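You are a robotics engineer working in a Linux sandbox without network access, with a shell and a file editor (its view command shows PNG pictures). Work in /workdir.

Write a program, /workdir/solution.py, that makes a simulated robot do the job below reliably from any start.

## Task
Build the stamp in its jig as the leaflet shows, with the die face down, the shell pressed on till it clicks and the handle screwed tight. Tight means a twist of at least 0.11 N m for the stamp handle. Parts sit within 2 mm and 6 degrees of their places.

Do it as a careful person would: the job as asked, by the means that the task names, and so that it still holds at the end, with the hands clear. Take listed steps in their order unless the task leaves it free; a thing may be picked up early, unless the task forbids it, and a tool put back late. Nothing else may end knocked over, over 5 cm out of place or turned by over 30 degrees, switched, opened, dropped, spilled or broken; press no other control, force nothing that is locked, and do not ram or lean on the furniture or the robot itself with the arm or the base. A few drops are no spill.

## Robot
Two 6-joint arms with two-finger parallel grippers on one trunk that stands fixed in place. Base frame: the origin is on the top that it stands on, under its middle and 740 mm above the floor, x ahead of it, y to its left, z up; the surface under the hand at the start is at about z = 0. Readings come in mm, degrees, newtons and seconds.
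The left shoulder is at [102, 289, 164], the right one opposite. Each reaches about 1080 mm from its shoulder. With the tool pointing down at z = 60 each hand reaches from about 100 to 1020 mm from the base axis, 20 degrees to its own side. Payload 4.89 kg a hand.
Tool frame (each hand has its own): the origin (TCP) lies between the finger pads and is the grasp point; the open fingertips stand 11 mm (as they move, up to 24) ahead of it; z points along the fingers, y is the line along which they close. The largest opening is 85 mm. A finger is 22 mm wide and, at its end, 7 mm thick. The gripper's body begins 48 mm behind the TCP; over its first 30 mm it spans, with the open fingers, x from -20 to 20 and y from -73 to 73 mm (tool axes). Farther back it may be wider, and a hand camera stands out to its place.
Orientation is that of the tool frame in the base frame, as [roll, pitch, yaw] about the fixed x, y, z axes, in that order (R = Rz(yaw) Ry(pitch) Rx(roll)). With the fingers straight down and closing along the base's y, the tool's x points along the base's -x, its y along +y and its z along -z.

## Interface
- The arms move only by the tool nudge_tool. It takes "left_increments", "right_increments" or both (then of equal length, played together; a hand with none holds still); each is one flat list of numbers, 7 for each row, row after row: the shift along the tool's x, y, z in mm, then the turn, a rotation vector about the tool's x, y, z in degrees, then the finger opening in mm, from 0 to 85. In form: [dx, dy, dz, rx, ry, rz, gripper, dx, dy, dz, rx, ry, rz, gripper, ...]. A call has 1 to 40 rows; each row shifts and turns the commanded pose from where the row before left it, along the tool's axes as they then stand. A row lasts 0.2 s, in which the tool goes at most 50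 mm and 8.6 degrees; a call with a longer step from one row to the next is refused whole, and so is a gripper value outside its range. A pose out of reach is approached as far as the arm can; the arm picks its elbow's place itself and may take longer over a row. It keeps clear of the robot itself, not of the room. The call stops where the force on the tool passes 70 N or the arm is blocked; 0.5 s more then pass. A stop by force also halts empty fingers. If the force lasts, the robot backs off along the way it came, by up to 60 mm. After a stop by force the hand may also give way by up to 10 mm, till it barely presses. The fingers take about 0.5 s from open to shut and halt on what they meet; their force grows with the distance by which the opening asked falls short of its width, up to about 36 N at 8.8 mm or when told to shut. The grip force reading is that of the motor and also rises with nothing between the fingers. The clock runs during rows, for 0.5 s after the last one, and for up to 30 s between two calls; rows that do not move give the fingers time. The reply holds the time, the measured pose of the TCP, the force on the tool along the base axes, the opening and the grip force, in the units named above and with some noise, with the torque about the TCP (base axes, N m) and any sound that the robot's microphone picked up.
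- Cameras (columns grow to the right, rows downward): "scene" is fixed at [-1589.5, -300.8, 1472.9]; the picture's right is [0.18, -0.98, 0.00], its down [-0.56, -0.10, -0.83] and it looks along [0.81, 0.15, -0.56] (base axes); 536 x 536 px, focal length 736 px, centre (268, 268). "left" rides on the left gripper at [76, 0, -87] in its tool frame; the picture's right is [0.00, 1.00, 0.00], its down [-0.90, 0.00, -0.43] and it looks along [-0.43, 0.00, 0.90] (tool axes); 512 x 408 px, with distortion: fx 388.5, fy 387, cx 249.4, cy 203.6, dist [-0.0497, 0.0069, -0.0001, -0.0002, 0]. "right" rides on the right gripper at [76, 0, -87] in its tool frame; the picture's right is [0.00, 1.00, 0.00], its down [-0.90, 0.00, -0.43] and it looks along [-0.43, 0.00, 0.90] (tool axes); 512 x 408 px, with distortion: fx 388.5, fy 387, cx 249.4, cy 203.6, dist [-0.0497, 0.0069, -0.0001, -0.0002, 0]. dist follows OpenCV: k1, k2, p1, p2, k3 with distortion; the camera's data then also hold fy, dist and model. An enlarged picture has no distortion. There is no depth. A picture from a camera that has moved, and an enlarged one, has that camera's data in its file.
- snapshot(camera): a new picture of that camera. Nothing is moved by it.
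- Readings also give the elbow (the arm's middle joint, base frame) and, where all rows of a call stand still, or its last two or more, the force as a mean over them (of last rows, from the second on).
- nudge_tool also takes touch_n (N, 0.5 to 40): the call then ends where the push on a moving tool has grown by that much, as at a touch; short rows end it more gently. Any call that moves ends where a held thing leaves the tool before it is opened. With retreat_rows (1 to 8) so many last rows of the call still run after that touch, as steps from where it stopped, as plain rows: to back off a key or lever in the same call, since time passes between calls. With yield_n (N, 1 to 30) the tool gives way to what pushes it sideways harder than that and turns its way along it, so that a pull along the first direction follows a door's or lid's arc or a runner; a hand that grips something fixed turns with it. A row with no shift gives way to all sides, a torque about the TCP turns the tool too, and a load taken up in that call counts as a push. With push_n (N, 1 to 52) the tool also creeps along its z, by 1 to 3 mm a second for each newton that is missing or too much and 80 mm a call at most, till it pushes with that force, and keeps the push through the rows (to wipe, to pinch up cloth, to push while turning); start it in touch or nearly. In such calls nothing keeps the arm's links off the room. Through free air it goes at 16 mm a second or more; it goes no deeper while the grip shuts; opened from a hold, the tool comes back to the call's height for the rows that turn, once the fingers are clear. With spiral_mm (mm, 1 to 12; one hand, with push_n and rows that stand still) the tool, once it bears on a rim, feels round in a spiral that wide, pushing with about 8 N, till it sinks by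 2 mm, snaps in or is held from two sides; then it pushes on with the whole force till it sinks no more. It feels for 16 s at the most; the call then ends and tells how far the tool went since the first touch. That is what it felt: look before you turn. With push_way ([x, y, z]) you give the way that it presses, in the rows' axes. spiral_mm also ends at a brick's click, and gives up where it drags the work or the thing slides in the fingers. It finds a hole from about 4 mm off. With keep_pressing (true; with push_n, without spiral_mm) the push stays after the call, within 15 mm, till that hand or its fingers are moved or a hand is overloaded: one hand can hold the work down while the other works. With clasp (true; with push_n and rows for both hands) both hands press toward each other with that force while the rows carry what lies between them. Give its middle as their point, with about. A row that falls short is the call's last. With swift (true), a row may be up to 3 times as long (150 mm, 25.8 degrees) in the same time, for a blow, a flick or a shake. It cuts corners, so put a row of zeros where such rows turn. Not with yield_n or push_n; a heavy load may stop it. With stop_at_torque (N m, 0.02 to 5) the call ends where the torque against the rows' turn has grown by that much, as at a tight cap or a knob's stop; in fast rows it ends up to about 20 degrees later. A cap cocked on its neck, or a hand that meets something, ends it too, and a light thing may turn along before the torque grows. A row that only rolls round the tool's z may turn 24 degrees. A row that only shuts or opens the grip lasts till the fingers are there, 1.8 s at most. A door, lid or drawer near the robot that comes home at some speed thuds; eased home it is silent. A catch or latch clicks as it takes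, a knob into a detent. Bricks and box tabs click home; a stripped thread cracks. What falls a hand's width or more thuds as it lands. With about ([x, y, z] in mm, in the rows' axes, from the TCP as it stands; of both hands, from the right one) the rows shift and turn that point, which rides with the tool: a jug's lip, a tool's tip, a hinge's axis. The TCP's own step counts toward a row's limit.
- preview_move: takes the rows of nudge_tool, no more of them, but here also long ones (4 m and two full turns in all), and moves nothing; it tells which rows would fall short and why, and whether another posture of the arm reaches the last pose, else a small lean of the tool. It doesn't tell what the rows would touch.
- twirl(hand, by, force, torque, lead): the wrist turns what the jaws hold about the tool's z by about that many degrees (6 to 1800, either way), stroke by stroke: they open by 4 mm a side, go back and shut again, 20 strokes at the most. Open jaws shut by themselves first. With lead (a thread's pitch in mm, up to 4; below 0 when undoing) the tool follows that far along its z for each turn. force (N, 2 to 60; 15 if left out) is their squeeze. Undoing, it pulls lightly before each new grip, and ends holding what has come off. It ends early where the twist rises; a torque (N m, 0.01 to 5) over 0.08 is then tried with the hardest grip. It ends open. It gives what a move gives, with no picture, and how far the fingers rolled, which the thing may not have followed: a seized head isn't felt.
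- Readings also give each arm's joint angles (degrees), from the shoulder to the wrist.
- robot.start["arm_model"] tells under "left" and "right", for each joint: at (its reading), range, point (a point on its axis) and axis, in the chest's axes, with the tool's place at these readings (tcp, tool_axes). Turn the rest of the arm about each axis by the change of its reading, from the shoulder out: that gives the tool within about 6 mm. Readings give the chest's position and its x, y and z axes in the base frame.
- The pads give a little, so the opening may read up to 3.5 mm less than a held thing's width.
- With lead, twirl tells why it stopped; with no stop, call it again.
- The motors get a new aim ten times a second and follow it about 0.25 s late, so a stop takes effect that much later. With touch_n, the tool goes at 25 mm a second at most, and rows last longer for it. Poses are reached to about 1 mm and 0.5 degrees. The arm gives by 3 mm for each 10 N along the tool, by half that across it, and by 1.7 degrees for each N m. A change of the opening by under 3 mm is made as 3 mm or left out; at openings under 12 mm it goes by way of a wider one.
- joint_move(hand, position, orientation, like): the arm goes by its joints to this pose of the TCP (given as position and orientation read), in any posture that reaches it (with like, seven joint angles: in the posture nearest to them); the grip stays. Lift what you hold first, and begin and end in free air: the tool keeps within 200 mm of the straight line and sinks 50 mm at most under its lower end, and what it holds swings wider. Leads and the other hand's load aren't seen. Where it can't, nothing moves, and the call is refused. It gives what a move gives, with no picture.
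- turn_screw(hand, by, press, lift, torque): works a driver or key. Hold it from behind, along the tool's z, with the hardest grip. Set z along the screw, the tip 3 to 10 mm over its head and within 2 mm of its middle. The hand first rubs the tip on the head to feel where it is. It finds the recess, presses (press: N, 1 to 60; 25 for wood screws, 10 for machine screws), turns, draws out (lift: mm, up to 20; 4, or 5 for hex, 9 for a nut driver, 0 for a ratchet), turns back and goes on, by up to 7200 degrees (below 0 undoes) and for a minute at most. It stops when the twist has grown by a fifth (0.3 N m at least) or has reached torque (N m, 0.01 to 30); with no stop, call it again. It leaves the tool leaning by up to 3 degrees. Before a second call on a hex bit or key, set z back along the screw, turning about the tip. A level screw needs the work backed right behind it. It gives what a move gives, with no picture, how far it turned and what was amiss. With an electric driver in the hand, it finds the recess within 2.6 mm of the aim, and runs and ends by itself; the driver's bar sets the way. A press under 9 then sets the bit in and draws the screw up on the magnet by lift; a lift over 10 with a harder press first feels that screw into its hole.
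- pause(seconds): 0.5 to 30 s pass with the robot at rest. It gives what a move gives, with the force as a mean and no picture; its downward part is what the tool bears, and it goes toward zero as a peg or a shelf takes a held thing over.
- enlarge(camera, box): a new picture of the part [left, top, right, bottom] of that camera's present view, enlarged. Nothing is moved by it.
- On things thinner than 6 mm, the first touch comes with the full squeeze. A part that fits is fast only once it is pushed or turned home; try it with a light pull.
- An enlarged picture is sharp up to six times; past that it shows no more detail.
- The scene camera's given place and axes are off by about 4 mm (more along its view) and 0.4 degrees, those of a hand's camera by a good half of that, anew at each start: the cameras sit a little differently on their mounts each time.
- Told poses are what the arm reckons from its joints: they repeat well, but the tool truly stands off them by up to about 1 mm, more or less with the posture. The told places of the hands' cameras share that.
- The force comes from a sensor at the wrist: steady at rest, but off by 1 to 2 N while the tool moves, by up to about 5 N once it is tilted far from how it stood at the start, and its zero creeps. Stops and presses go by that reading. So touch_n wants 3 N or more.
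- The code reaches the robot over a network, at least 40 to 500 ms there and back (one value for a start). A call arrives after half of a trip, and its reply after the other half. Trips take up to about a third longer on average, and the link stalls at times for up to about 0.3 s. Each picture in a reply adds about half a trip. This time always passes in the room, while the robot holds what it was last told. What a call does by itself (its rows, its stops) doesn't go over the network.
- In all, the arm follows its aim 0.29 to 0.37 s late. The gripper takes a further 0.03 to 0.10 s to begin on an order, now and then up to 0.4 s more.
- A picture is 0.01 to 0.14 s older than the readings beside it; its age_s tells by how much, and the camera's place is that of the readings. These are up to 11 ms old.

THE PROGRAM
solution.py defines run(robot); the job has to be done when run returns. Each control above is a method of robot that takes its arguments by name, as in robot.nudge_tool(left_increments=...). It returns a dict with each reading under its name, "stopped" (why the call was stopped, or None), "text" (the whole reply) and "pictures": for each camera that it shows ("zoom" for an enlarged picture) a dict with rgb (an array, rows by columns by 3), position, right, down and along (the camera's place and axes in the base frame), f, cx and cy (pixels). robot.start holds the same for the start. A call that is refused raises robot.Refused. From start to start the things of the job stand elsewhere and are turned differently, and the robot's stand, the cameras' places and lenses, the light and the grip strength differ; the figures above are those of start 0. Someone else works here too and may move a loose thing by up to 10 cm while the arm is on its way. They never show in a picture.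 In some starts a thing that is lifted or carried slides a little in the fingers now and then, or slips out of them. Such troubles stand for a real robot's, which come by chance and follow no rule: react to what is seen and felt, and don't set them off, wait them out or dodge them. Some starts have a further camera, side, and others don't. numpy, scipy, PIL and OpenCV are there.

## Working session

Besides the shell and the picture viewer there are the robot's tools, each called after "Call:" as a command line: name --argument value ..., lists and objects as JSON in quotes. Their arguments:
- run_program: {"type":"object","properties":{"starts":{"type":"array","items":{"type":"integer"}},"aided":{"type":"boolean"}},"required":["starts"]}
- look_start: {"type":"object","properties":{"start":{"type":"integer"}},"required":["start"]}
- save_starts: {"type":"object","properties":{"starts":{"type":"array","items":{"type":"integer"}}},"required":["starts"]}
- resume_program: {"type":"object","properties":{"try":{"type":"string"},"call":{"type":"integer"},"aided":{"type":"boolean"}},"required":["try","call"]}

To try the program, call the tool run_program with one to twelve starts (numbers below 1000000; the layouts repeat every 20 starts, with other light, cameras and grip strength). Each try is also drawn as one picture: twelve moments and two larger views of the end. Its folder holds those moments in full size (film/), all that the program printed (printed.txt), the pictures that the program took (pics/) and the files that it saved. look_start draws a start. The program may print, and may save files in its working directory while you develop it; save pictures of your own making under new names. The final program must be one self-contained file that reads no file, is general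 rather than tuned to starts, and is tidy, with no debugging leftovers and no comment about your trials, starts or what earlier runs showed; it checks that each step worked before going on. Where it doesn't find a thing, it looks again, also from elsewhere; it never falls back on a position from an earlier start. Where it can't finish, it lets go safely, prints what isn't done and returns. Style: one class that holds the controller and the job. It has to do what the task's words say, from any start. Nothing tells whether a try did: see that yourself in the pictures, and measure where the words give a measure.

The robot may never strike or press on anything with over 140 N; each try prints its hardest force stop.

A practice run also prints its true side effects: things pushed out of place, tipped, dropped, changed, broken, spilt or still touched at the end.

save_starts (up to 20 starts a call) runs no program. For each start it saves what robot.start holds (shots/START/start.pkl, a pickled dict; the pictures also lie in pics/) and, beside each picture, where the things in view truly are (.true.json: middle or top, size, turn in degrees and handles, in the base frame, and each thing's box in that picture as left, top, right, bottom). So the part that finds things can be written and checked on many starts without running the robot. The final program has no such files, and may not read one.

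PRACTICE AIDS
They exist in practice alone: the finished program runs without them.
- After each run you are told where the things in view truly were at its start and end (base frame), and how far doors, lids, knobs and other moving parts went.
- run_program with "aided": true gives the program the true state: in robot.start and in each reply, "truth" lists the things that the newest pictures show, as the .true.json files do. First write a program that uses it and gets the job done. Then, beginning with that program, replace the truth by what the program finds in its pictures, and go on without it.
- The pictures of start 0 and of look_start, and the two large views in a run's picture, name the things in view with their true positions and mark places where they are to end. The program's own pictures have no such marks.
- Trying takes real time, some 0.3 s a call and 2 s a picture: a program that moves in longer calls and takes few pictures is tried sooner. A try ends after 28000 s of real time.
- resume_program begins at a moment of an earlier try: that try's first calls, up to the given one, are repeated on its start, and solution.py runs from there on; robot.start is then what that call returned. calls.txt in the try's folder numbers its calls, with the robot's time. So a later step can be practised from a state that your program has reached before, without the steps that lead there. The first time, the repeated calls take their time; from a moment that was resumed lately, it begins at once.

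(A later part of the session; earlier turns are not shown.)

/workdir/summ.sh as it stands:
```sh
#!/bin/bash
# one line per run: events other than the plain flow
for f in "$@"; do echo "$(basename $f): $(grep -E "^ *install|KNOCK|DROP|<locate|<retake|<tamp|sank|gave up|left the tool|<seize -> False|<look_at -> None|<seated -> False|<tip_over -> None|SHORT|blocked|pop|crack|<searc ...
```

```bash
cd /workdir; ./summ.sh runs/062_*; for r in runs/062_*; do echo == $r; awk '/KNOCK/{k=1; print} k&&/^ +install\(frame/{p=1} p&&/<install/{p=0} p&&/fit <|<locate|<seated|<probe|BADGE/{print}' $r/log.txt | cut -c1-190; done
```

```text
062_start701: s cal |fr s |di Kdi |fe L0 tamp tamp tamp x |fr L11 L0 |sh |ha 
062_start703: s cal |fr s |di |fe slip cF L21 L0 spiral Kfe |sh L0 x |fr Lnone s Lnone Lnone cal s Lnone L0 Lnone s Lnone slip |ha 
062_start706: s cal |fr s |di Kdi |fe L0 tamp tamp tamp x |fr L8 L0 |sh slip |ha 
062_start707: s cal |fr s gone L0 |di |fe Kfe |sh spiral |ha 
062_start710: s cal |fr s |di Kdi |fe spiral slip cF L0 tamp tamp tamp x |fr L13 Lnone s Lnone |sh |ha 
062_start711: s cal |fr s |di cal slip cF L0 |fe Kfe |sh L0 x |fr Lnone s Lnone L0 s L0 L0 miss x s L0 L0 s L0 L0 slip cF x L0 Lnone s Lnone slip |ha 
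062_start714: s cal |fr s slip cF L0 |di Kdi |fe cal L0 tamp tamp tamp x |fr L7 L0 slip cF L0 |sh slip cF x L0 slip |ha 
062_start715: s cal |fr s |di Kdi |fe L0 x |fr L0 Lnone s L0 |sh cal |ha 
062_start716: s cal |fr s slip cF x L180 miss s gone L180 L0 |di cal Kdi |fe slip cF L0 tamp tamp tamp x |fr L9 Lnone s Lnone |sh |ha slip cF L0 s 
062_start718: s cal |fr s miss L0 |di Kdi |fe spiral L0 tamp |sh slip |ha 
== runs/062_start701
KNOCK after die [ 1.  1.  9. 17.  0.] [341.0, 1.0, 26.0] 0
    <locate -> <shape=frame place=[350.7,0.68,15.1] score=0.55 yaw=92.9 tilt=10> @[366.1,-54.3,129.5,115.1,0.1] w=85.2 true [349,0,24] y-87.0 t11 
    <locate -> <shape=frame place=[200.4,88.7,0] score=0.62 yaw=-0.01> @[225.9,26,130.1,114.9,-0.2] w=85.2 true [200,88,8] y-180.0 t0 
        fit <shape=frame place=[200,88.2,0] score=0.61 yaw=-0.09> from [200.4,88.7,0] true [200,88,8] y-180.0 t0 #182
      <probe -> 0.34 @[339.8,0.6,46.3,0.1,-0.1] w=15.9  
    <seated -> True @[339.8,0.6,46.3,0.1,-0.1] w=15.9 true [341,0,17] y90.0 t0 
== runs/062_start703
KNOCK after felt [ 2. -0.  9. 23.  0.] [241.0, -51.0, 26.0] 0
    <locate -> None @[265.5,-104.7,130.1,114.8,0] w=85.2 true [241,-48,26] y112.0 t0 
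    <locate -> None @[103.3,-120.3,129.9,169.9,-0] w=85.2 true [241,-48,26] y112.0 t0 
    <locate -> None @[266.1,-104.1,130.1,114.9,-0] w=85.2 true [241,-48,26] y112.0 t0 
    <locate -> None @[14.7,-162.6,131.1,60.1,-0] w=85.2 true [241,-48,26] y112.0 t0 
    <locate -> <shape=frame place=[240.8,-48,17.3] score=0.39 yaw=-68.5 tilt=1> @[264.6,-104.2,130.7,115,0.1] w=85.2 true [241,-48,26] y112.0 t0 
    <locate -> None @[111.2,-131.9,130.2,60,0.1] w=84.8 true [140,-81,8] y0.0 t0 
    <locate -> None @[109.4,-132.6,130,60.1,-0.2] w=84.8 true [140,-81,8] y0.0 t0 
        fit <shape=frame place=[140.5,-80.5,0] score=0.6 yaw=-0.07> from [139.3,-80.5,0] true [140,-81,8] y0.0 t0 #427
      fit <shape=felt place=[240.5,-50.9,22] score=0.59 yaw=89.4> from [240.4,-50.1,22] true [240,-50,27] y-91.0 t0 #442
      <probe -> -0.18 @[240,-50.1,54.5,0.1,-0.1] w=24.4  
    <seated -> True @[240,-50.1,54.5,0.1,-0.1] w=24.4 true [240,-50,26] y-91.0 t0 
== runs/062_start706
KNOCK after die [-0. 10.  9. 14.  0.] [289.0, 9.0, 26.0] 0
    <locate -> <shape=frame place=[289.9,18.9,14.6] score=0.59 yaw=-83 tilt=8> @[315.3,-54.1,130.1,114.7,0.1] w=85.1 true [290,17,24] y97.0 t8 
    <locate -> <shape=frame place=[361.9,196.5,0] score=0.68 yaw=89> @[386.3,126,129.5,115,-0.1] w=85.1 true [361,196,8] y-91.0 t0 
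        fit <shape=frame place=[361.2,196.2,0] score=0.68 yaw=89> from [361.9,196.5,0] true [361,196,8] y-91.0 t0 #206
      <probe -> -0.36 @[290.3,0.4,45.6,-0,0.1] w=16.3  
    <seated -> True @[290.3,0.4,45.6,-0,0.1] w=16.3 true [290,0,17] y89.0 t0 
== runs/062_start707
KNOCK after felt [  0.  -1.   9. -11.   0.] [342.0, 99.0, 26.0] 0
== runs/062_start710
KNOCK after die [-11.   3.   9. -16.   0.] [330.0, -97.0, 26.0] 6
    <locate -> <shape=frame place=[326.4,-100.6,15.6] score=0.53 yaw=90 tilt=12> @[365.9,-154.6,130.5,115.1,-0.2] w=85.1 true [328,-101,24] y-90.0 t13 
    <locate -> None @[219.5,70,129.5,170,-0.1] w=85.1 true [161,86,8] y0.0 t0 
    <locate -> None @[219.6,75.1,130,169.9,-0.1] w=85.1 true [161,86,8] y0.0 t0 
        fit <shape=frame place=[160.6,86.5,0] score=0.63 yaw=0.23> from [161.3,85.1,0] true [161,86,8] y0.0 t0 #206
      <probe -> 0.14 @[340.5,-99,46.1,-0.1,-0.2] w=15.6  
    <seated -> True @[340.5,-99,46.1,-0.1,-0.2] w=15.6 true [340,-101,17] y-90.0 t0 
== runs/062_start711
KNOCK after felt [  2.  -8.   9. -19.   0.] [241.0, -8.0, 26.0] 0
    <locate -> None @[265.9,-54,129.9,115.1,-0.1] w=85.2 true [241,5,26] y74.0 t0 
    <locate -> None @[146.5,-240.3,130.5,-0.2,-0.1] w=85.2 true [241,5,26] y74.0 t0 
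    <locate -> <shape=frame place=[241.1,5.1,17.6] score=0.35 yaw=-106.2 tilt=1> @[265.9,-53.7,129.9,115.4,-0.1] w=85.2 true [241,5,26] y74.0 t0 
    <locate -> <shape=frame place=[89,-343,20.6] score=0.38 yaw=54.4 tilt=62> @[147.5,-238.9,130.5,-1.9,-0.2] w=84.7 true [241,5,26] y74.0 t0 
    <locate -> <shape=frame place=[241.2,5.2,18.1] score=0.39 yaw=-106.3 tilt=1> @[265.7,-54.1,129.7,115.2,-0.1] w=84.7 true [241,5,26] y74.0 t0 
      fit <shape=felt place=[243.8,3.9,22] score=0.35 yaw=79> from [240.4,0.24,22] true [241,5,33] y-106.0 t0 #358
    <seated -> False @[240.2,0.1,99.6,-0.4,0.2] w=85.2 true [241,5,33] y-106.0 t0 
    <locate -> <shape=frame place=[241.3,4.9,17.9] score=0.4 yaw=-106.3 tilt=1> @[267,-49.4,130,114.9,0.1] w=85.2 true [241,5,26] y74.0 t0 
    <locate -> <shape=frame place=[241.3,4.7,18.2] score=0.38 yaw=73.7 tilt=1> @[265.6,-54.6,130.7,114.9,-0.3] w=85.2 true [241,5,26] y74.0 t0 
    <locate -> <shape=frame place=[241.4,4.7,17.7] score=0.37 yaw=73.8 tilt=1> @[266.7,-48.6,130.3,115,0.1] w=85.2 true [241,5,26] y74.0 t0 
    <locate -> <shape=frame place=[241.3,4.7,17.9] score=0.38 yaw=73.7 tilt=1> @[265.6,-54.1,129.6,115,0.1] w=85.2 true [241,5,26] y74.0 t0 
      fit <shape=felt place=[242.8,5.6,22] score=0.34 yaw=81.3> from [240.4,0.15,22] true [238,7,36] y-106.0 t7 #535
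    <seated -> False @[240.4,0.2,100.2,-0.6,0.1] w=85.2 true [238,7,36] y-106.0 t7 
    <locate -> <shape=frame place=[239.2,9.7,17.7] score=0.39 yaw=74.4 tilt=2> @[266.5,-49.9,129.5,115,-0] w=85.2 true [239,10,26] y74.0 t0 
    <locate -> None @[110.3,-133,129.7,59.6,0.1] w=85.2 true [140,-97,8] y90.0 t0 
    <locate -> None @[109.2,-150.8,129.6,59.9,0.1] w=85.2 true [140,-97,8] y90.0 t0 
        fit <shape=frame place=[140,-97.2,0] score=0.51 yaw=89.5> from [139.7,-98.9,0] true [140,-97,8] y90.0 t0 #624
      fit <shape=felt place=[241.2,0.82,22] score=0.69 yaw=89.6> from [240.4,0.15,22] true [241,0,27] y-90.0 t0 #634
      <probe -> 0.52 @[240.7,0.1,55.2,-0.3,-0.1] w=24.0  
    <seated -> True @[240.7,0.1,55.2,-0.3,-0.1] w=24.0 true [241,0,26] y-90.0 t0 
== runs/062_start714
KNOCK after die [ 5. 10.  9. -2.  0.] [345.0, 10.0, 26.0] 0
    <locate -> <shape=frame place=[339.3,8.5,14] score=0.54 yaw=90.4 tilt=7> @[365.4,-54,130.2,115.2,0.1] w=85.3 true [339,7,23] y90.0 t7 
    <locate -> <shape=frame place=[200.2,97.9,0] score=0.7 yaw=89.5> @[225.5,25.4,129.8,114.9,0.1] w=85.3 true [200,97,8] y-90.0 t0 
        fit <shape=frame place=[200,97.6,0] score=0.62 yaw=89.4> from [200.2,97.9,0] true [200,97,8] y-90.0 t0 #227
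      <probe -> 0.14 @[340,0.7,46.1,-0.2,0] w=16.4  
    <seated -> True @[340,0.7,46.1,-0.2,0] w=16.4 true [341,0,17] y-90.0 t0 
== runs/062_start715
KNOCK after die [-7. 13.  9.  5.  0.] [232.0, -88.0, 26.0] 0
    <locate -> <shape=frame place=[227.5,-86.5,16.5] score=0.54 yaw=96.1 tilt=2> @[265.7,-154.5,130,115.1,-0.1] w=85.1 true [227,-86,26] y-83.0 t0 
    <locate -> None @[218.8,70.7,130.2,169.8,-0.1] w=85.1 true [158,82,8] y-180.0 t0 
    <locate -> <shape=frame place=[159.1,81.6,0] score=0.54 yaw=0.33> @[217.3,71.1,129.5,170.1,-0.2] w=85.1 true [158,82,8] y-180.0 t0 
        fit <shape=frame place=[158.8,81.3,0] score=0.63 yaw=0.23> from [159.1,81.6,0] true [158,82,8] y-180.0 t0 #191
      <probe -> 0.14 @[239.9,-100.6,46.1,-0.2,0.3] w=15.6  
    <seated -> True @[239.9,-100.6,46.1,-0.2,0.3] w=15.6 true [240,-100,17] y-90.0 t0 
== runs/062_start716
KNOCK after die [  2.  -8.   9. -22.   0.] [291.0, -58.0, 26.0] 0
    <locate -> <shape=frame place=[281.1,-62.8,15.9] score=0.55 yaw=66 tilt=9> @[315.4,-103.3,130.4,115.1,0.3] w=85.2 true [282,-63,25] y-114.0 t9 
    <locate -> None @[110,-134,130.1,59.9,-0.2] w=84.8 true [140,-97,8] y92.0 t0 
    <locate -> None @[110.3,-149.1,129.3,60.2,-0.2] w=84.8 true [140,-97,8] y92.0 t0 
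        fit <shape=frame place=[140.2,-97.1,0] score=0.61 yaw=91.6> from [140,-96.8,0] true [140,-97,8] y92.0 t0 #344
      <probe -> -0.66 @[289.8,-49.6,45.3,-0.1,-0.1] w=16.0  
    <seated -> True @[289.8,-49.6,45.3,-0.1,-0.1] w=16.0 true [291,-51,17] y-90.0 t0 
== runs/062_start718
KNOCK after die [-1. -2.  9. 11.  0.] [339.0, -1.0, 26.0] 0
```

```bash
cd /workdir; cp core.py core_063.py; cp core.py solution.py; awk 'length>120{print FILENAME": "FNR}' solution.py; sed -n '/    # The job/,/    def click/p;/    def mend/,$p' solution.py
```

```text
    # The job

    def built(self):
        return [name for name in PARTS if name not in self.todo]

    def home(self, name):
        """A part as it is to lie in the jig."""
        x, y, yaw = self.jigs[self.hand]
        return self.thing(name, (x, y, PARTS[name].seat), self.turn("z", yaw))

    def probe(self, name):
        """Feels with both fingertips how much higher a part stands in the jig than it should."""
        part = PARTS[name]
        level = part.top + self.tip(part.feel)
        self.opening[self.hand] = part.feel
        self.move(self.site(level + max(STUD + 8 - part.top, 12), 90))
        self.to_height(level + 2 * LOW, 2, touch_n=5)
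        return self.here()[2] - level

    def tamp(self):
        """With the fingertips on a part, presses it down and rubs it to and fro, which slides it off a ledge."""
        rows = [(*0.9 * sign * axis, 0, 0, 0) for axis in (X, Y) for sign in np.repeat((1, -1, -1, 1), 4)]
        self.shift(-3 * Z, 1)
        self.play([STILL] * 4 + rows + [STILL] * 2, push_n=5)

    def seated(self, name):
        """Checks by sight and by touch that a part lies in its place."""
        self.rise(95)
        self.opening[self.hand] = 85
        self.move(self.site(100, 90))
        if name != "die":
            (x, y, yaw), thing = self.jigs[self.hand], self.home(name)
            walls = self.mirrored(self.block((29.4, 36.4), (0, 26.5), (12, 18)),
                                  self.block((13, 30), (19.4, 26.5), (12, 18)))
            seen = self.fit([self.view(self.middle(thing))], thing, (5 * X, 5 * Y), [8 * Z],
                            [wall @ thing.axes.T + (x, y, 0) for wall in walls])
            slack = np.r_[seen.place[:2] - (x, y), self.fold(self.heading(seen.axes) - yaw)]
            if seen.score < (0.4 if name == "felt" else 0.65) or np.linalg.norm(slack[:2]) > 2 or abs(slack[2]) > 3:
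                return False
            if name != "felt":
                self.slack = slack
        excess = self.probe(name)
        for _ in range(3):
            if 1.3 < excess < 10:
                self.tamp()
                excess = self.probe(name)
        return LOW < excess < HIGH and (name != "shell" or self.click(name))

    def click(self, name):
    def mend(self):
        """Checks what is built; a frame that was dislodged goes back into the jig with what lies in it."""
        if not self.seated(self.built()[-1]):
            self.todo.insert(0, "frame")
            self.slack = np.zeros(3)
            self.install("frame", self.site(0)[:3])

    def install(self, name, near=None):
        """Works on a part, as it is found to lie, till it is in its place."""
        top = self.built()[-1] if name == "frame" and self.built() else name
        for attempt in range(TRIES):
            thing = self.find(name, near)
            if attempt and name in ("die", "felt", "shell") and self.ready(thing):
                self.things[name] = thing
                self.mend()
                thing = self.things.pop(name, thing)
            self.left_at = self.middle(thing)
            picked = self.pick(thing)
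            if picked and self.held.proper:
                self.insert(name)
            elif picked:
                self.put_right(name)
            if self.held and name != "handle":
                self.release()
            at_jig = np.hypot(*(self.left_at - self.site(0)[:3])[:2]) < 45
            if name == "handle":
                done = (self.held or at_jig and self.retake()) and self.screw()
            else:
                done = at_jig and self.seated(top)
            if done:
                self.things[name] = self.home(name)
                self.todo.remove(name)
                return
            near = self.left_at if name not in self.things and (picked or near is None) else None
        raise RuntimeError(f"the {name} would not go into its place")

    def build(self):
        try:
            for hand in SIDE:
                self.move((*self.here(hand)[:2], 400, 0, 0), hand=hand)
            self.use("right")
            for name in PARTS:
                self.install(name)
            print("The stamp is built.")
        except (RuntimeError, self.robot.Refused) as trouble:
            print(f"Not done: {', '.join(self.todo)} ({trouble}).")
            if self.held:
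                self.set_down()
        self.rise(200)


def run(robot):
    StampBuilder(robot).build()
```

Call:
run_program --starts '[21000,21001,21002,21003,21004,21005,21006,21007,21008,21009,21010,21011]'

```text
start 21000: the program ran to its end; ended at 814 s after 361 calls; force stops 0; side effects: none; picture: runs/063_start21000/film.png
truly, at the start (base frame, mm): stamp frame middle [397.0, 38.0, 8.0], turned -32.0 degrees; stamp die middle [400.0, 161.0, 5.0], turned -108.0 degrees; ink felt middle [212.0, 164.0, 5.0], turned -149.0 degrees; stamp shell middle [213.0, -141.0, 14.0], turned -159.0 degrees; stamp handle middle [164.0, 83.0, 14.0], turned 84.0 degrees; pack of photo paper middle [612.0, 607.0, 39.0], turned -93.0 degrees; leaflet middle [571.0, 76.0, 133.0], turned -87.0 degrees; pack of photo paper middle [610.0, 610.0, 13.0], turned -86.0 degrees
truly, at the end (base frame, mm): stamp frame middle [290.0, 50.0, 20.0], turned 89.0 degrees; stamp shell middle [290.0, 50.0, 33.0], turned -91.0 degrees; stamp handle middle [290.0, 50.0, 66.0], turned 55.0 degrees; leaflet middle [571.0, 76.0, 133.0], turned -87.0 degrees
The stamp is built.

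start 21001: the program ran to its end; ended at 613 s after 263 calls; force stops 0; side effects: none; picture: runs/063_start21001/film.png
truly, at the start (base frame, mm): stamp frame middle [431.0, 134.0, 8.0], turned -94.0 degrees; stamp die middle [114.0, 65.0, 5.0], turned -149.0 degrees; ink felt middle [346.0, 136.0, 5.0], turned -87.0 degrees; stamp shell middle [273.0, -138.0, 14.0], turned -166.0 degrees; stamp handle middle [463.0, 25.0, 14.0], turned -35.0 degrees; leaflet middle [630.0, 107.0, 133.0], turned -88.0 degrees; pack of photo paper middle [662.0, 557.0, 39.0], turned -93.0 degrees; pack of photo paper middle [660.0, 560.0, 13.0], turned -86.0 degrees
truly, at the end (base frame, mm): stamp frame middle [340.0, -1.0, 20.0], turned -90.0 degrees; stamp die middle [340.0, -1.0, 17.0], turned -90.0 degrees; ink felt middle [340.0, 0.0, 27.0], turned -90.0 degrees; stamp shell middle [340.0, -1.0, 33.0], turned -90.0 degrees; stamp handle middle [340.0, -1.0, 66.0], turned 112.0 degrees; leaflet middle [630.0, 107.0, 133.0], turned -88.0 degrees
The stamp is built.

start 21002: the program ran to its end; ended at 602 s after 306 calls; force stops 0; side effects: none; picture: runs/063_start21002/film.png
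truly, at the start (base frame, mm): stamp frame middle [364.0, -183.0, 8.0], turned -37.0 degrees; stamp die middle [219.0, 137.0, 5.0], turned -94.0 degrees; ink felt middle [295.0, 175.0, 5.0], turned 61.0 degrees; stamp shell middle [206.0, 12.0, 14.0], turned -12.0 degrees; stamp handle middle [223.0, -155.0, 14.0], turned 115.0 degrees; leaflet middle [635.0, -72.0, 133.0], turned -86.0 degrees
truly, at the end (base frame, mm): stamp frame middle [340.0, 0.0, 20.0], turned -91.0 degrees; stamp die middle [340.0, 0.0, 17.0], turned -91.0 degrees; ink felt middle [340.0, 0.0, 27.0], turned 89.0 degrees; stamp shell middle [340.0, 0.0, 33.0], turned -91.0 degrees; stamp handle middle [340.0, 0.0, 66.0], turned 77.0 degrees; leaflet middle [635.0, -72.0, 133.0], turned -86.0 degrees
The stamp is built.

start 21003: the program ran to its end; ended at 651 s after 348 calls; force stops 0; side effects: none; picture: runs/063_start21003/film.png
truly, at the start (base frame, mm): leaflet middle [544.0, -32.0, 133.0], turned -88.0 degrees; box of label rolls middle [600.0, -600.0, 31.0], turned -97.0 degrees
truly, at the end (base frame, mm): stamp frame middle [240.0, -50.0, 20.0], turned 89.0 degrees; stamp shell middle [240.0, -50.0, 33.0], turned 89.0 degrees; stamp handle middle [240.0, -50.0, 66.0], turned 21.0 degrees; leaflet middle [544.0, -32.0, 133.0], turned -88.0 degrees
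The stamp is built.

start 21004: the program ran to its end; ended at 625 s after 305 calls; force stops 0; side effects: none; picture: runs/063_start21004/film.png
truly, at the start (base frame, mm): stamp frame middle [230.0, 94.0, 8.0], turned 131.0 degrees; stamp die middle [418.0, -46.0, 5.0], turned -133.0 degrees; ink felt middle [202.0, 210.0, 5.0], turned -12.0 degrees; stamp shell middle [222.0, -88.0, 14.0], turned -59.0 degrees; stamp handle middle [322.0, -245.0, 14.0], turned 172.0 degrees; leaflet middle [626.0, 32.0, 133.0], turned -86.0 degrees; box of label rolls middle [700.0, -500.0, 31.0], turned -97.0 degrees
truly, at the end (base frame, mm): stamp frame middle [340.0, 49.0, 20.0], turned 90.0 degrees; stamp die middle [340.0, 49.0, 17.0], turned -90.0 degrees; stamp shell middle [340.0, 49.0, 33.0], turned -90.0 degrees; stamp handle middle [340.0, 49.0, 66.0], turned -90.0 degrees; leaflet middle [626.0, 32.0, 133.0], turned -86.0 degrees
The stamp is built.

start 21005: the program ran to its end; ended at 511 s after 241 calls; force stops 0; side effects: none; picture: runs/063_start21005/film.png
truly, at the start (base frame, mm): stamp frame middle [128.0, 130.0, 8.0], turned -45.0 degrees; stamp die middle [174.0, 46.0, 5.0], turned -138.0 degrees; ink felt middle [336.0, 142.0, 5.0], turned 155.0 degrees; stamp shell middle [146.0, -47.0, 14.0], turned 97.0 degrees; stamp handle middle [325.0, -167.0, 14.0], turned 134.0 degrees; leaflet middle [607.0, -75.0, 133.0], turned -95.0 degrees; pack of photo paper middle [612.0, 557.0, 39.0], turned -93.0 degrees
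truly, at the end (base frame, mm): stamp frame middle [290.0, 0.0, 20.0], turned -91.0 degrees; stamp shell middle [290.0, 0.0, 33.0], turned 89.0 degrees; stamp handle middle [290.0, 0.0, 66.0], turned 117.0 degrees; leaflet middle [607.0, -75.0, 133.0], turned -95.0 degrees
The stamp is built.

start 21006: the program ran to its end; ended at 616 s after 292 calls; force stops 0; side effects: none; picture: runs/063_start21006/film.png
truly, at the start (base frame, mm): leaflet middle [592.0, -64.0, 133.0], turned -99.0 degrees; box of label rolls middle [650.0, -550.0, 31.0], turned -97.0 degrees
truly, at the end (base frame, mm): stamp frame middle [290.0, 0.0, 20.0], turned 89.0 degrees; stamp shell middle [290.0, 0.0, 33.0], turned -91.0 degrees; stamp handle middle [290.0, 0.0, 66.0], turned 81.0 degrees; leaflet middle [592.0, -64.0, 133.0], turned -99.0 degrees
The stamp is built.

start 21007: the program ran to its end; ended at 560 s after 293 calls; force stops 0; side effects: none; picture: runs/063_start21007/film.png
truly, at the start (base frame, mm): stamp frame middle [293.0, -92.0, 8.0], turned -22.0 degrees; stamp die middle [313.0, 197.0, 5.0], turned -15.0 degrees; ink felt middle [437.0, 344.0, 5.0], turned 114.0 degrees; stamp shell middle [404.0, 208.0, 14.0], turned -130.0 degrees; stamp handle middle [362.0, -110.0, 14.0], turned 170.0 degrees; pack of photo paper middle [662.0, 657.0, 39.0], turned -93.0 degrees; pack of photo paper middle [660.0, 660.0, 13.0], turned -86.0 degrees; leaflet middle [633.0, 218.0, 133.0], turned -80.0 degrees
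truly, at the end (base frame, mm): stamp frame middle [340.0, 100.0, 20.0], turned -91.0 degrees; stamp shell middle [340.0, 100.0, 33.0], turned -91.0 degrees; stamp handle middle [340.0, 100.0, 66.0], turned -71.0 degrees; leaflet middle [633.0, 218.0, 133.0], turned -80.0 degrees
The stamp is built.

start 21008: the program ran to its end; ended at 543 s after 252 calls; force stops 0; side effects: none; picture: runs/063_start21008/film.png
truly, at the start (base frame, mm): stamp frame middle [287.0, 76.0, 8.0], turned -22.0 degrees; stamp die middle [382.0, 69.0, 5.0], turned -30.0 degrees; ink felt middle [326.0, 143.0, 5.0], turned 154.0 degrees; stamp shell middle [466.0, 17.0, 14.0], turned 171.0 degrees; stamp handle middle [262.0, -160.0, 14.0], turned -12.0 degrees; leaflet middle [638.0, -168.0, 133.0], turned -90.0 degrees; pack of photo paper middle [662.0, 507.0, 39.0], turned -93.0 degrees; pack of photo paper middle [660.0, 510.0, 13.0], turned -86.0 degrees
truly, at the end (base frame, mm): stamp frame middle [340.0, -50.0, 20.0], turned -91.0 degrees; stamp die middle [340.0, -50.0, 17.0], turned -91.0 degrees; ink felt middle [340.0, -50.0, 27.0], turned 89.0 degrees; stamp shell middle [340.0, -50.0, 33.0], turned 89.0 degrees; stamp handle middle [340.0, -50.0, 66.0], turned 106.0 degrees; leaflet middle [638.0, -168.0, 133.0], turned -90.0 degrees
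The stamp is built.

start 21009: the program ran to its end; ended at 578 s after 300 calls; force stops 0; side effects: none; picture: runs/063_start21009/film.png
truly, at the start (base frame, mm): stamp frame middle [337.0, 129.0, 8.0], turned -83.0 degrees; stamp die middle [185.0, 45.0, 5.0], turned 167.0 degrees; ink felt middle [467.0, 110.0, 5.0], turned -78.0 degrees; stamp shell middle [370.0, -154.0, 14.0], turned -42.0 degrees; stamp handle middle [235.0, -47.0, 14.0], turned -82.0 degrees; leaflet middle [648.0, 33.0, 133.0], turned -90.0 degrees; pack of photo paper middle [662.0, 557.0, 39.0], turned -93.0 degrees; pack of photo paper middle [660.0, 560.0, 13.0], turned -86.0 degrees
truly, at the end (base frame, mm): stamp frame middle [340.0, 0.0, 20.0], turned -90.0 degrees; stamp die middle [340.0, 0.0, 17.0], turned 89.0 degrees; ink felt middle [340.0, 0.0, 27.0], turned -90.0 degrees; stamp shell middle [340.0, 0.0, 33.0], turned -90.0 degrees; stamp handle middle [340.0, 0.0, 66.0], turned -30.0 degrees; leaflet middle [648.0, 33.0, 133.0], turned -90.0 degrees
The stamp is built.

start 21010: the program ran to its end; ended at 701 s after 381 calls; force stops 0; side effects: none; picture: runs/063_start21010/film.png
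truly, at the start (base frame, mm): stamp frame middle [312.0, -225.0, 8.0], turned -56.0 degrees; stamp die middle [472.0, 160.0, 5.0], turned 12.0 degrees; ink felt middle [220.0, 219.0, 5.0], turned 6.0 degrees; stamp shell middle [221.0, -193.0, 14.0], turned 121.0 degrees; stamp handle middle [395.0, -274.0, 14.0], turned -30.0 degrees; leaflet middle [605.0, -134.0, 133.0], turned -85.0 degrees; box of label rolls middle [700.0, -650.0, 31.0], turned -97.0 degrees; pack of photo paper middle [662.0, 457.0, 39.0], turned -93.0 degrees; pack of photo paper middle [660.0, 460.0, 13.0], turned -86.0 degrees
truly, at the end (base frame, mm): stamp frame middle [340.0, -100.0, 20.0], turned -91.0 degrees; stamp die middle [340.0, -100.0, 17.0], turned 89.0 degrees; ink felt middle [340.0, -100.0, 27.0], turned 89.0 degrees; stamp shell middle [340.0, -100.0, 33.0], turned 89.0 degrees; stamp handle middle [340.0, -100.0, 66.0], turned 104.0 degrees; leaflet middle [605.0, -134.0, 133.0], turned -85.0 degrees
The stamp is built.

start 21011: the program ran to its end; ended at 704 s after 294 calls; force stops 0; side effects: none; picture: runs/063_start21011/film.png
truly, at the start (base frame, mm): stamp frame middle [135.0, 64.0, 8.0], turned 113.0 degrees; stamp die middle [414.0, 315.0, 5.0], turned -33.0 degrees; ink felt middle [147.0, 157.0, 5.0], turned -37.0 degrees; stamp shell middle [206.0, -240.0, 14.0], turned -130.0 degrees; stamp handle middle [230.0, -130.0, 14.0], turned -130.0 degrees; leaflet middle [503.0, -134.0, 133.0], turned -91.0 degrees; pack of photo paper middle [562.0, 557.0, 39.0], turned -93.0 degrees; pack of photo paper middle [560.0, 560.0, 13.0], turned -86.0 degrees; box of label rolls middle [600.0, -550.0, 31.0], turned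 -97.0 degrees
truly, at the end (base frame, mm): stamp frame middle [240.0, 0.0, 20.0], turned 89.0 degrees; stamp die middle [240.0, 0.0, 17.0], turned -91.0 degrees; ink felt middle [240.0, 0.0, 27.0], turned -91.0 degrees; stamp shell middle [240.0, 0.0, 33.0], turned -91.0 degrees; stamp handle middle [240.0, 0.0, 66.0], turned 100.0 degrees; leaflet middle [503.0, -134.0, 133.0], turned -91.0 degrees
The stamp is built.
```

Call:
run_program --starts '[21012,21013,21014,21015,21016,21017,21018,21019,31003,41011,51015,61007]'

```text
start 21012: the program ran to its end; ended at 583 s after 281 calls; force stops 0; side effects: none; picture: runs/064_start21012/film.png
truly, at the start (base frame, mm): stamp frame middle [288.0, 120.0, 8.0], turned -146.0 degrees; stamp die middle [291.0, 12.0, 5.0], turned -141.0 degrees; ink felt middle [394.0, -246.0, 5.0], turned -114.0 degrees; stamp shell middle [227.0, -190.0, 14.0], turned -145.0 degrees; stamp handle middle [420.0, -43.0, 14.0], turned -125.0 degrees; leaflet middle [647.0, -2.0, 133.0], turned -94.0 degrees; pack of photo paper middle [662.0, 457.0, 39.0], turned -93.0 degrees; pack of photo paper middle [660.0, 460.0, 13.0], turned -86.0 degrees
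truly, at the end (base frame, mm): stamp frame middle [340.0, -100.0, 20.0], turned -90.0 degrees; stamp shell middle [340.0, -100.0, 33.0], turned -90.0 degrees; stamp handle middle [340.0, -100.0, 66.0], turned -77.0 degrees; leaflet middle [647.0, -2.0, 133.0], turned -94.0 degrees
The stamp is built.

start 21013: the program ran to its end; ended at 677 s after 293 calls; force stops 0; side effects: none; picture: runs/064_start21013/film.png
truly, at the start (base frame, mm): stamp handle middle [436.0, -88.0, 14.0], turned -124.0 degrees; leaflet middle [610.0, -91.0, 133.0], turned -91.0 degrees; box of label rolls middle [650.0, -600.0, 31.0], turned -97.0 degrees
truly, at the end (base frame, mm): stamp frame middle [290.0, -50.0, 20.0], turned -91.0 degrees; stamp shell middle [290.0, -50.0, 33.0], turned -91.0 degrees; stamp handle middle [290.0, -50.0, 66.0], turned 105.0 degrees; leaflet middle [610.0, -91.0, 133.0], turned -91.0 degrees
The stamp is built.

start 21014: the program ran to its end; ended at 732 s after 384 calls; force stops 0; side effects: none; picture: runs/064_start21014/film.png
truly, at the start (base frame, mm): stamp frame middle [470.0, 98.0, 8.0], turned 113.0 degrees; stamp die middle [238.0, 66.0, 5.0], turned 71.0 degrees; ink felt middle [243.0, 304.0, 5.0], turned -9.0 degrees; stamp shell middle [471.0, -72.0, 14.0], turned -43.0 degrees; stamp handle middle [307.0, -117.0, 14.0], turned -164.0 degrees; leaflet middle [641.0, -117.0, 133.0], turned -85.0 degrees; pack of photo paper middle [662.0, 557.0, 39.0], turned -93.0 degrees; pack of photo paper middle [660.0, 560.0, 13.0], turned -86.0 degrees
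truly, at the end (base frame, mm): stamp frame middle [340.0, 0.0, 20.0], turned 89.0 degrees; stamp shell middle [340.0, 0.0, 33.0], turned -91.0 degrees; stamp handle middle [340.0, 0.0, 66.0], turned 25.0 degrees; leaflet middle [641.0, -117.0, 133.0], turned -85.0 degrees
The stamp is built.

start 21015: the program ran to its end; ended at 637 s after 297 calls; force stops 0; side effects: none; picture: runs/064_start21015/film.png
truly, at the start (base frame, mm): stamp frame middle [354.0, 30.0, 8.0], turned -160.0 degrees; stamp die middle [179.0, 76.0, 5.0], turned -39.0 degrees; ink felt middle [304.0, -190.0, 5.0], turned 17.0 degrees; stamp shell middle [238.0, -261.0, 14.0], turned 78.0 degrees; stamp handle middle [111.0, -52.0, 14.0], turned 150.0 degrees; leaflet middle [514.0, -130.0, 133.0], turned -92.0 degrees; box of label rolls middle [600.0, -650.0, 31.0], turned -97.0 degrees
truly, at the end (base frame, mm): stamp frame middle [240.0, -100.0, 20.0], turned -91.0 degrees; stamp shell middle [240.0, -100.0, 33.0], turned 89.0 degrees; stamp handle middle [240.0, -100.0, 66.0], turned -75.0 degrees; leaflet middle [514.0, -130.0, 133.0], turned -92.0 degrees
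The stamp is built.

start 21016: the program ran to its end; ended at 616 s after 307 calls; force stops 0; side effects: none; picture: runs/064_start21016/film.png
truly, at the start (base frame, mm): stamp die middle [436.0, 160.0, 5.0], turned 90.0 degrees; leaflet middle [557.0, -138.0, 133.0], turned -98.0 degrees; pack of photo paper middle [612.0, 507.0, 39.0], turned -93.0 degrees; pack of photo paper middle [610.0, 510.0, 13.0], turned -86.0 degrees
truly, at the end (base frame, mm): stamp frame middle [290.0, -51.0, 20.0], turned -90.0 degrees; stamp shell middle [290.0, -51.0, 33.0], turned -90.0 degrees; stamp handle middle [290.0, -51.0, 66.0], turned 163.0 degrees; leaflet middle [557.0, -138.0, 133.0], turned -98.0 degrees
The stamp is built.

start 21017: the program ran to its end; ended at 552 s after 253 calls; force stops 0; side effects: none; picture: runs/064_start21017/film.png
truly, at the start (base frame, mm): stamp handle middle [374.0, -163.0, 14.0], turned -76.0 degrees; leaflet middle [615.0, -50.0, 133.0], turned -106.0 degrees
truly, at the end (base frame, mm): stamp frame middle [340.0, 0.0, 20.0], turned 89.0 degrees; stamp shell middle [340.0, 0.0, 33.0], turned 89.0 degrees; stamp handle middle [340.0, 0.0, 66.0], turned -71.0 degrees; leaflet middle [615.0, -50.0, 133.0], turned -106.0 degrees
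The stamp is built.

start 21018: the program ran to its end; ended at 601 s after 276 calls; force stops 0; side effects: none; picture: runs/064_start21018/film.png
truly, at the start (base frame, mm): stamp frame middle [266.0, 71.0, 8.0], turned -22.0 degrees; stamp die middle [363.0, 229.0, 5.0], turned 127.0 degrees; ink felt middle [395.0, -126.0, 5.0], turned -38.0 degrees; stamp shell middle [419.0, -268.0, 14.0], turned -33.0 degrees; stamp handle middle [239.0, -133.0, 14.0], turned 11.0 degrees; leaflet middle [586.0, -3.0, 133.0], turned -87.0 degrees; box of label rolls middle [700.0, -550.0, 31.0], turned -97.0 degrees
truly, at the end (base frame, mm): stamp frame middle [340.0, 0.0, 20.0], turned -91.0 degrees; stamp die middle [340.0, 0.0, 17.0], turned 89.0 degrees; ink felt middle [340.0, 0.0, 27.0], turned -91.0 degrees; stamp shell middle [340.0, 0.0, 33.0], turned -91.0 degrees; stamp handle middle [340.0, 0.0, 66.0], turned -66.0 degrees; leaflet middle [586.0, -3.0, 133.0], turned -87.0 degrees
The stamp is built.

start 21019: the program ran to its end; ended at 666 s after 317 calls; force stops 0; side effects: none; picture: runs/064_start21019/film.png
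truly, at the start (base frame, mm): stamp frame middle [199.0, -54.0, 8.0], turned 31.0 degrees; stamp die middle [294.0, 357.0, 5.0], turned -14.0 degrees; ink felt middle [473.0, 7.0, 5.0], turned 136.0 degrees; stamp shell middle [418.0, 151.0, 14.0], turned 13.0 degrees; stamp handle middle [334.0, -204.0, 14.0], turned 36.0 degrees; leaflet middle [648.0, -105.0, 133.0], turned -84.0 degrees; pack of photo paper middle [662.0, 557.0, 39.0], turned -93.0 degrees; pack of photo paper middle [660.0, 560.0, 13.0], turned -86.0 degrees
truly, at the end (base frame, mm): stamp frame middle [340.0, -1.0, 20.0], turned 90.0 degrees; ink felt middle [341.0, 0.0, 27.0], turned 90.0 degrees; stamp shell middle [340.0, -1.0, 33.0], turned 90.0 degrees; stamp handle middle [340.0, -1.0, 66.0], turned -80.0 degrees; leaflet middle [648.0, -105.0, 133.0], turned -84.0 degrees
The stamp is built.

start 31003: the program ran to its end; ended at 617 s after 319 calls; force stops 0; side effects: none; picture: runs/064_start31003/film.png
truly, at the start (base frame, mm): stamp frame middle [211.0, -190.0, 8.0], turned 18.0 degrees; stamp die middle [274.0, 232.0, 5.0], turned 75.0 degrees; ink felt middle [354.0, -150.0, 5.0], turned -32.0 degrees; stamp shell middle [45.0, -110.0, 14.0], turned -151.0 degrees; stamp handle middle [72.0, -261.0, 14.0], turned -84.0 degrees; leaflet middle [544.0, -32.0, 133.0], turned -88.0 degrees; box of label rolls middle [600.0, -600.0, 31.0], turned -97.0 degrees
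truly, at the end (base frame, mm): ink felt middle [240.0, -50.0, 27.0], turned -91.0 degrees; stamp shell middle [240.0, -50.0, 33.0], turned -91.0 degrees; stamp handle middle [240.0, -50.0, 66.0], turned -72.0 degrees; leaflet middle [544.0, -32.0, 133.0], turned -88.0 degrees
The stamp is built.

start 41011: the program ran to its end; ended at 667 s after 267 calls; force stops 0; side effects: none; picture: runs/064_start41011/film.png
truly, at the start (base frame, mm): stamp frame middle [135.0, 64.0, 8.0], turned 113.0 degrees; stamp die middle [414.0, 315.0, 5.0], turned -33.0 degrees; ink felt middle [147.0, 157.0, 5.0], turned -37.0 degrees; stamp shell middle [206.0, -240.0, 14.0], turned -130.0 degrees; stamp handle middle [230.0, -130.0, 14.0], turned -130.0 degrees; leaflet middle [503.0, -134.0, 133.0], turned -91.0 degrees; pack of photo paper middle [562.0, 557.0, 39.0], turned -93.0 degrees; pack of photo paper middle [560.0, 560.0, 13.0], turned -86.0 degrees
truly, at the end (base frame, mm): stamp frame middle [240.0, 0.0, 20.0], turned 89.0 degrees; stamp die middle [240.0, 0.0, 17.0], turned -91.0 degrees; ink felt middle [240.0, 0.0, 27.0], turned -91.0 degrees; stamp shell middle [240.0, 0.0, 33.0], turned -91.0 degrees; stamp handle middle [240.0, 0.0, 66.0], turned 110.0 degrees; leaflet middle [503.0, -134.0, 133.0], turned -91.0 degrees
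The stamp is built.

start 51015: the program ran to its end; ended at 571 s after 267 calls; force stops 0; side effects: none; picture: runs/064_start51015/film.png
truly, at the start (base frame, mm): stamp frame middle [354.0, 30.0, 8.0], turned -160.0 degrees; stamp die middle [179.0, 76.0, 5.0], turned -39.0 degrees; ink felt middle [304.0, -190.0, 5.0], turned 17.0 degrees; stamp shell middle [238.0, -261.0, 14.0], turned 78.0 degrees; stamp handle middle [111.0, -52.0, 14.0], turned 150.0 degrees; leaflet middle [514.0, -130.0, 133.0], turned -92.0 degrees; box of label rolls middle [600.0, -650.0, 31.0], turned -97.0 degrees
truly, at the end (base frame, mm): stamp shell middle [240.0, -100.0, 33.0], turned 90.0 degrees; stamp handle middle [240.0, -100.0, 66.0], turned -76.0 degrees; leaflet middle [514.0, -130.0, 133.0], turned -92.0 degrees
The stamp is built.

start 61007: the program ran to its end; ended at 607 s after 276 calls; force stops 0; side effects: none; picture: runs/064_start61007/film.png
truly, at the start (base frame, mm): stamp frame middle [293.0, -92.0, 8.0], turned -22.0 degrees; stamp die middle [313.0, 197.0, 5.0], turned -15.0 degrees; ink felt middle [437.0, 344.0, 5.0], turned 114.0 degrees; stamp shell middle [404.0, 208.0, 14.0], turned -130.0 degrees; stamp handle middle [362.0, -110.0, 14.0], turned 170.0 degrees; leaflet middle [633.0, 218.0, 133.0], turned -80.0 degrees; pack of photo paper middle [662.0, 657.0, 39.0], turned -93.0 degrees; pack of photo paper middle [660.0, 660.0, 13.0], turned -86.0 degrees
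truly, at the end (base frame, mm): stamp frame middle [340.0, 100.0, 20.0], turned -91.0 degrees; stamp die middle [340.0, 100.0, 17.0], turned -91.0 degrees; ink felt middle [340.0, 100.0, 27.0], turned 90.0 degrees; stamp shell middle [340.0, 100.0, 33.0], turned -91.0 degrees; stamp handle middle [340.0, 100.0, 66.0], turned 99.0 degrees; leaflet middle [633.0, 218.0, 133.0], turned -80.0 degrees
The stamp is built.
```

```bash
cd /workdir && md5sum solution.py core.py core_063.py && python -m py_compile solution.py && wc -l solution.py && ls -d runs/063_* runs/064_* | head -30; for d in runs/063_* runs/064_*; do echo "== $d $(wc -l < $d/calls.txt) $(awk '$4=="snapshot"{printf "s"} $4=="enlarge"{printf "E"}' $d/calls.txt)"; cat $d/printed.txt; done
```

```text
240fb81fe2e521bf06c666ef8215a889  solution.py
240fb81fe2e521bf06c666ef8215a889  core.py
240fb81fe2e521bf06c666ef8215a889  core_063.py
996 solution.py
runs/063_start21000
runs/063_start21001
runs/063_start21002
runs/063_start21003
runs/063_start21004
runs/063_start21005
runs/063_start21006
runs/063_start21007
runs/063_start21008
runs/063_start21009
runs/063_start21010
runs/063_start21011
runs/064_start21012
runs/064_start21013
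runs/064_start21014
runs/064_start21015
runs/064_start21016
runs/064_start21017
runs/064_start21018
runs/064_start21019
runs/064_start31003
runs/064_start41011
runs/064_start51015
runs/064_start61007
== runs/063_start21000 361 ssEEEEssssEEssssssssssEEEEEEsssssEEEEEEssssE
The stamp is built.
== runs/063_start21001 263 ssEEEEssssEEEEEEEEEE
The stamp is built.
== runs/063_start21002 306 ssEEEEssssEEEsssssEEEEEEEEE
The stamp is built.
== runs/063_start21003 348 ssEEEEssssEEEEEEEEEEEEEEssssE
The stamp is built.
== runs/063_start21004 305 ssEEEEsssEEEsssssEEEEEEEEE
The stamp is built.
== runs/063_start21005 241 ssEEEEsssEEEEEEEEEE
The stamp is built.
== runs/063_start21006 292 ssEEEEsssssEEEEEEEEEssssssE
The stamp is built.
== runs/063_start21007 293 ssEEEEssssssEEEEEEEEEE
The stamp is built.
== runs/063_start21008 252 sssEEEEssssEEEEEEEEEE
The stamp is built.
== runs/063_start21009 300 ssssEEEEssssEEEEEEEEsssssE
The stamp is built.
== runs/063_start21010 381 sssEEEEssssEsssssEEEsssssEEsssssEEEEEEEEE
The stamp is built.
== runs/063_start21011 294 ssEEEEsssssEEEEEEEEsssssEEEEEEE
The stamp is built.
== runs/064_start21012 281 sssEEEEssssEEEEEEEEEE
The stamp is built.
== runs/064_start21013 293 ssEEEEssssEssssssEEEEEEEEEE
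The stamp is built.
== runs/064_start21014 384 ssEEEEsssEEEEEEEEsssssEEEEEEEsssssEssE
The stamp is built.
== runs/064_start21015 297 sssEEEEssssEEEEEEEEEEEEEE
The stamp is built.
== runs/064_start21016 307 ssEEEEssssEEEEEEEEEEEEEEsssssEE
The stamp is built.
== runs/064_start21017 253 sssEEEEssssEEEEEEEEEE
The stamp is built.
== runs/064_start21018 276 sssEEEEsssssEEEEEEEEEE
The stamp is built.
== runs/064_start21019 317 sssEEEEsssssEEEEEEEEEEEEEE
The stamp is built.
== runs/064_start31003 319 ssEEEEsssEEEEEEsssssEEEEEEEEEE
The stamp is built.
== runs/064_start41011 267 ssEEEEsssssEEEEEEEEEEEEEE
The stamp is built.
== runs/064_start51015 267 sssEEEEssssEEEEEEEEEEEEEE
The stamp is built.
== runs/064_start61007 276 ssEEEEssssssEEEEEEEEEE
The stamp is built.
```

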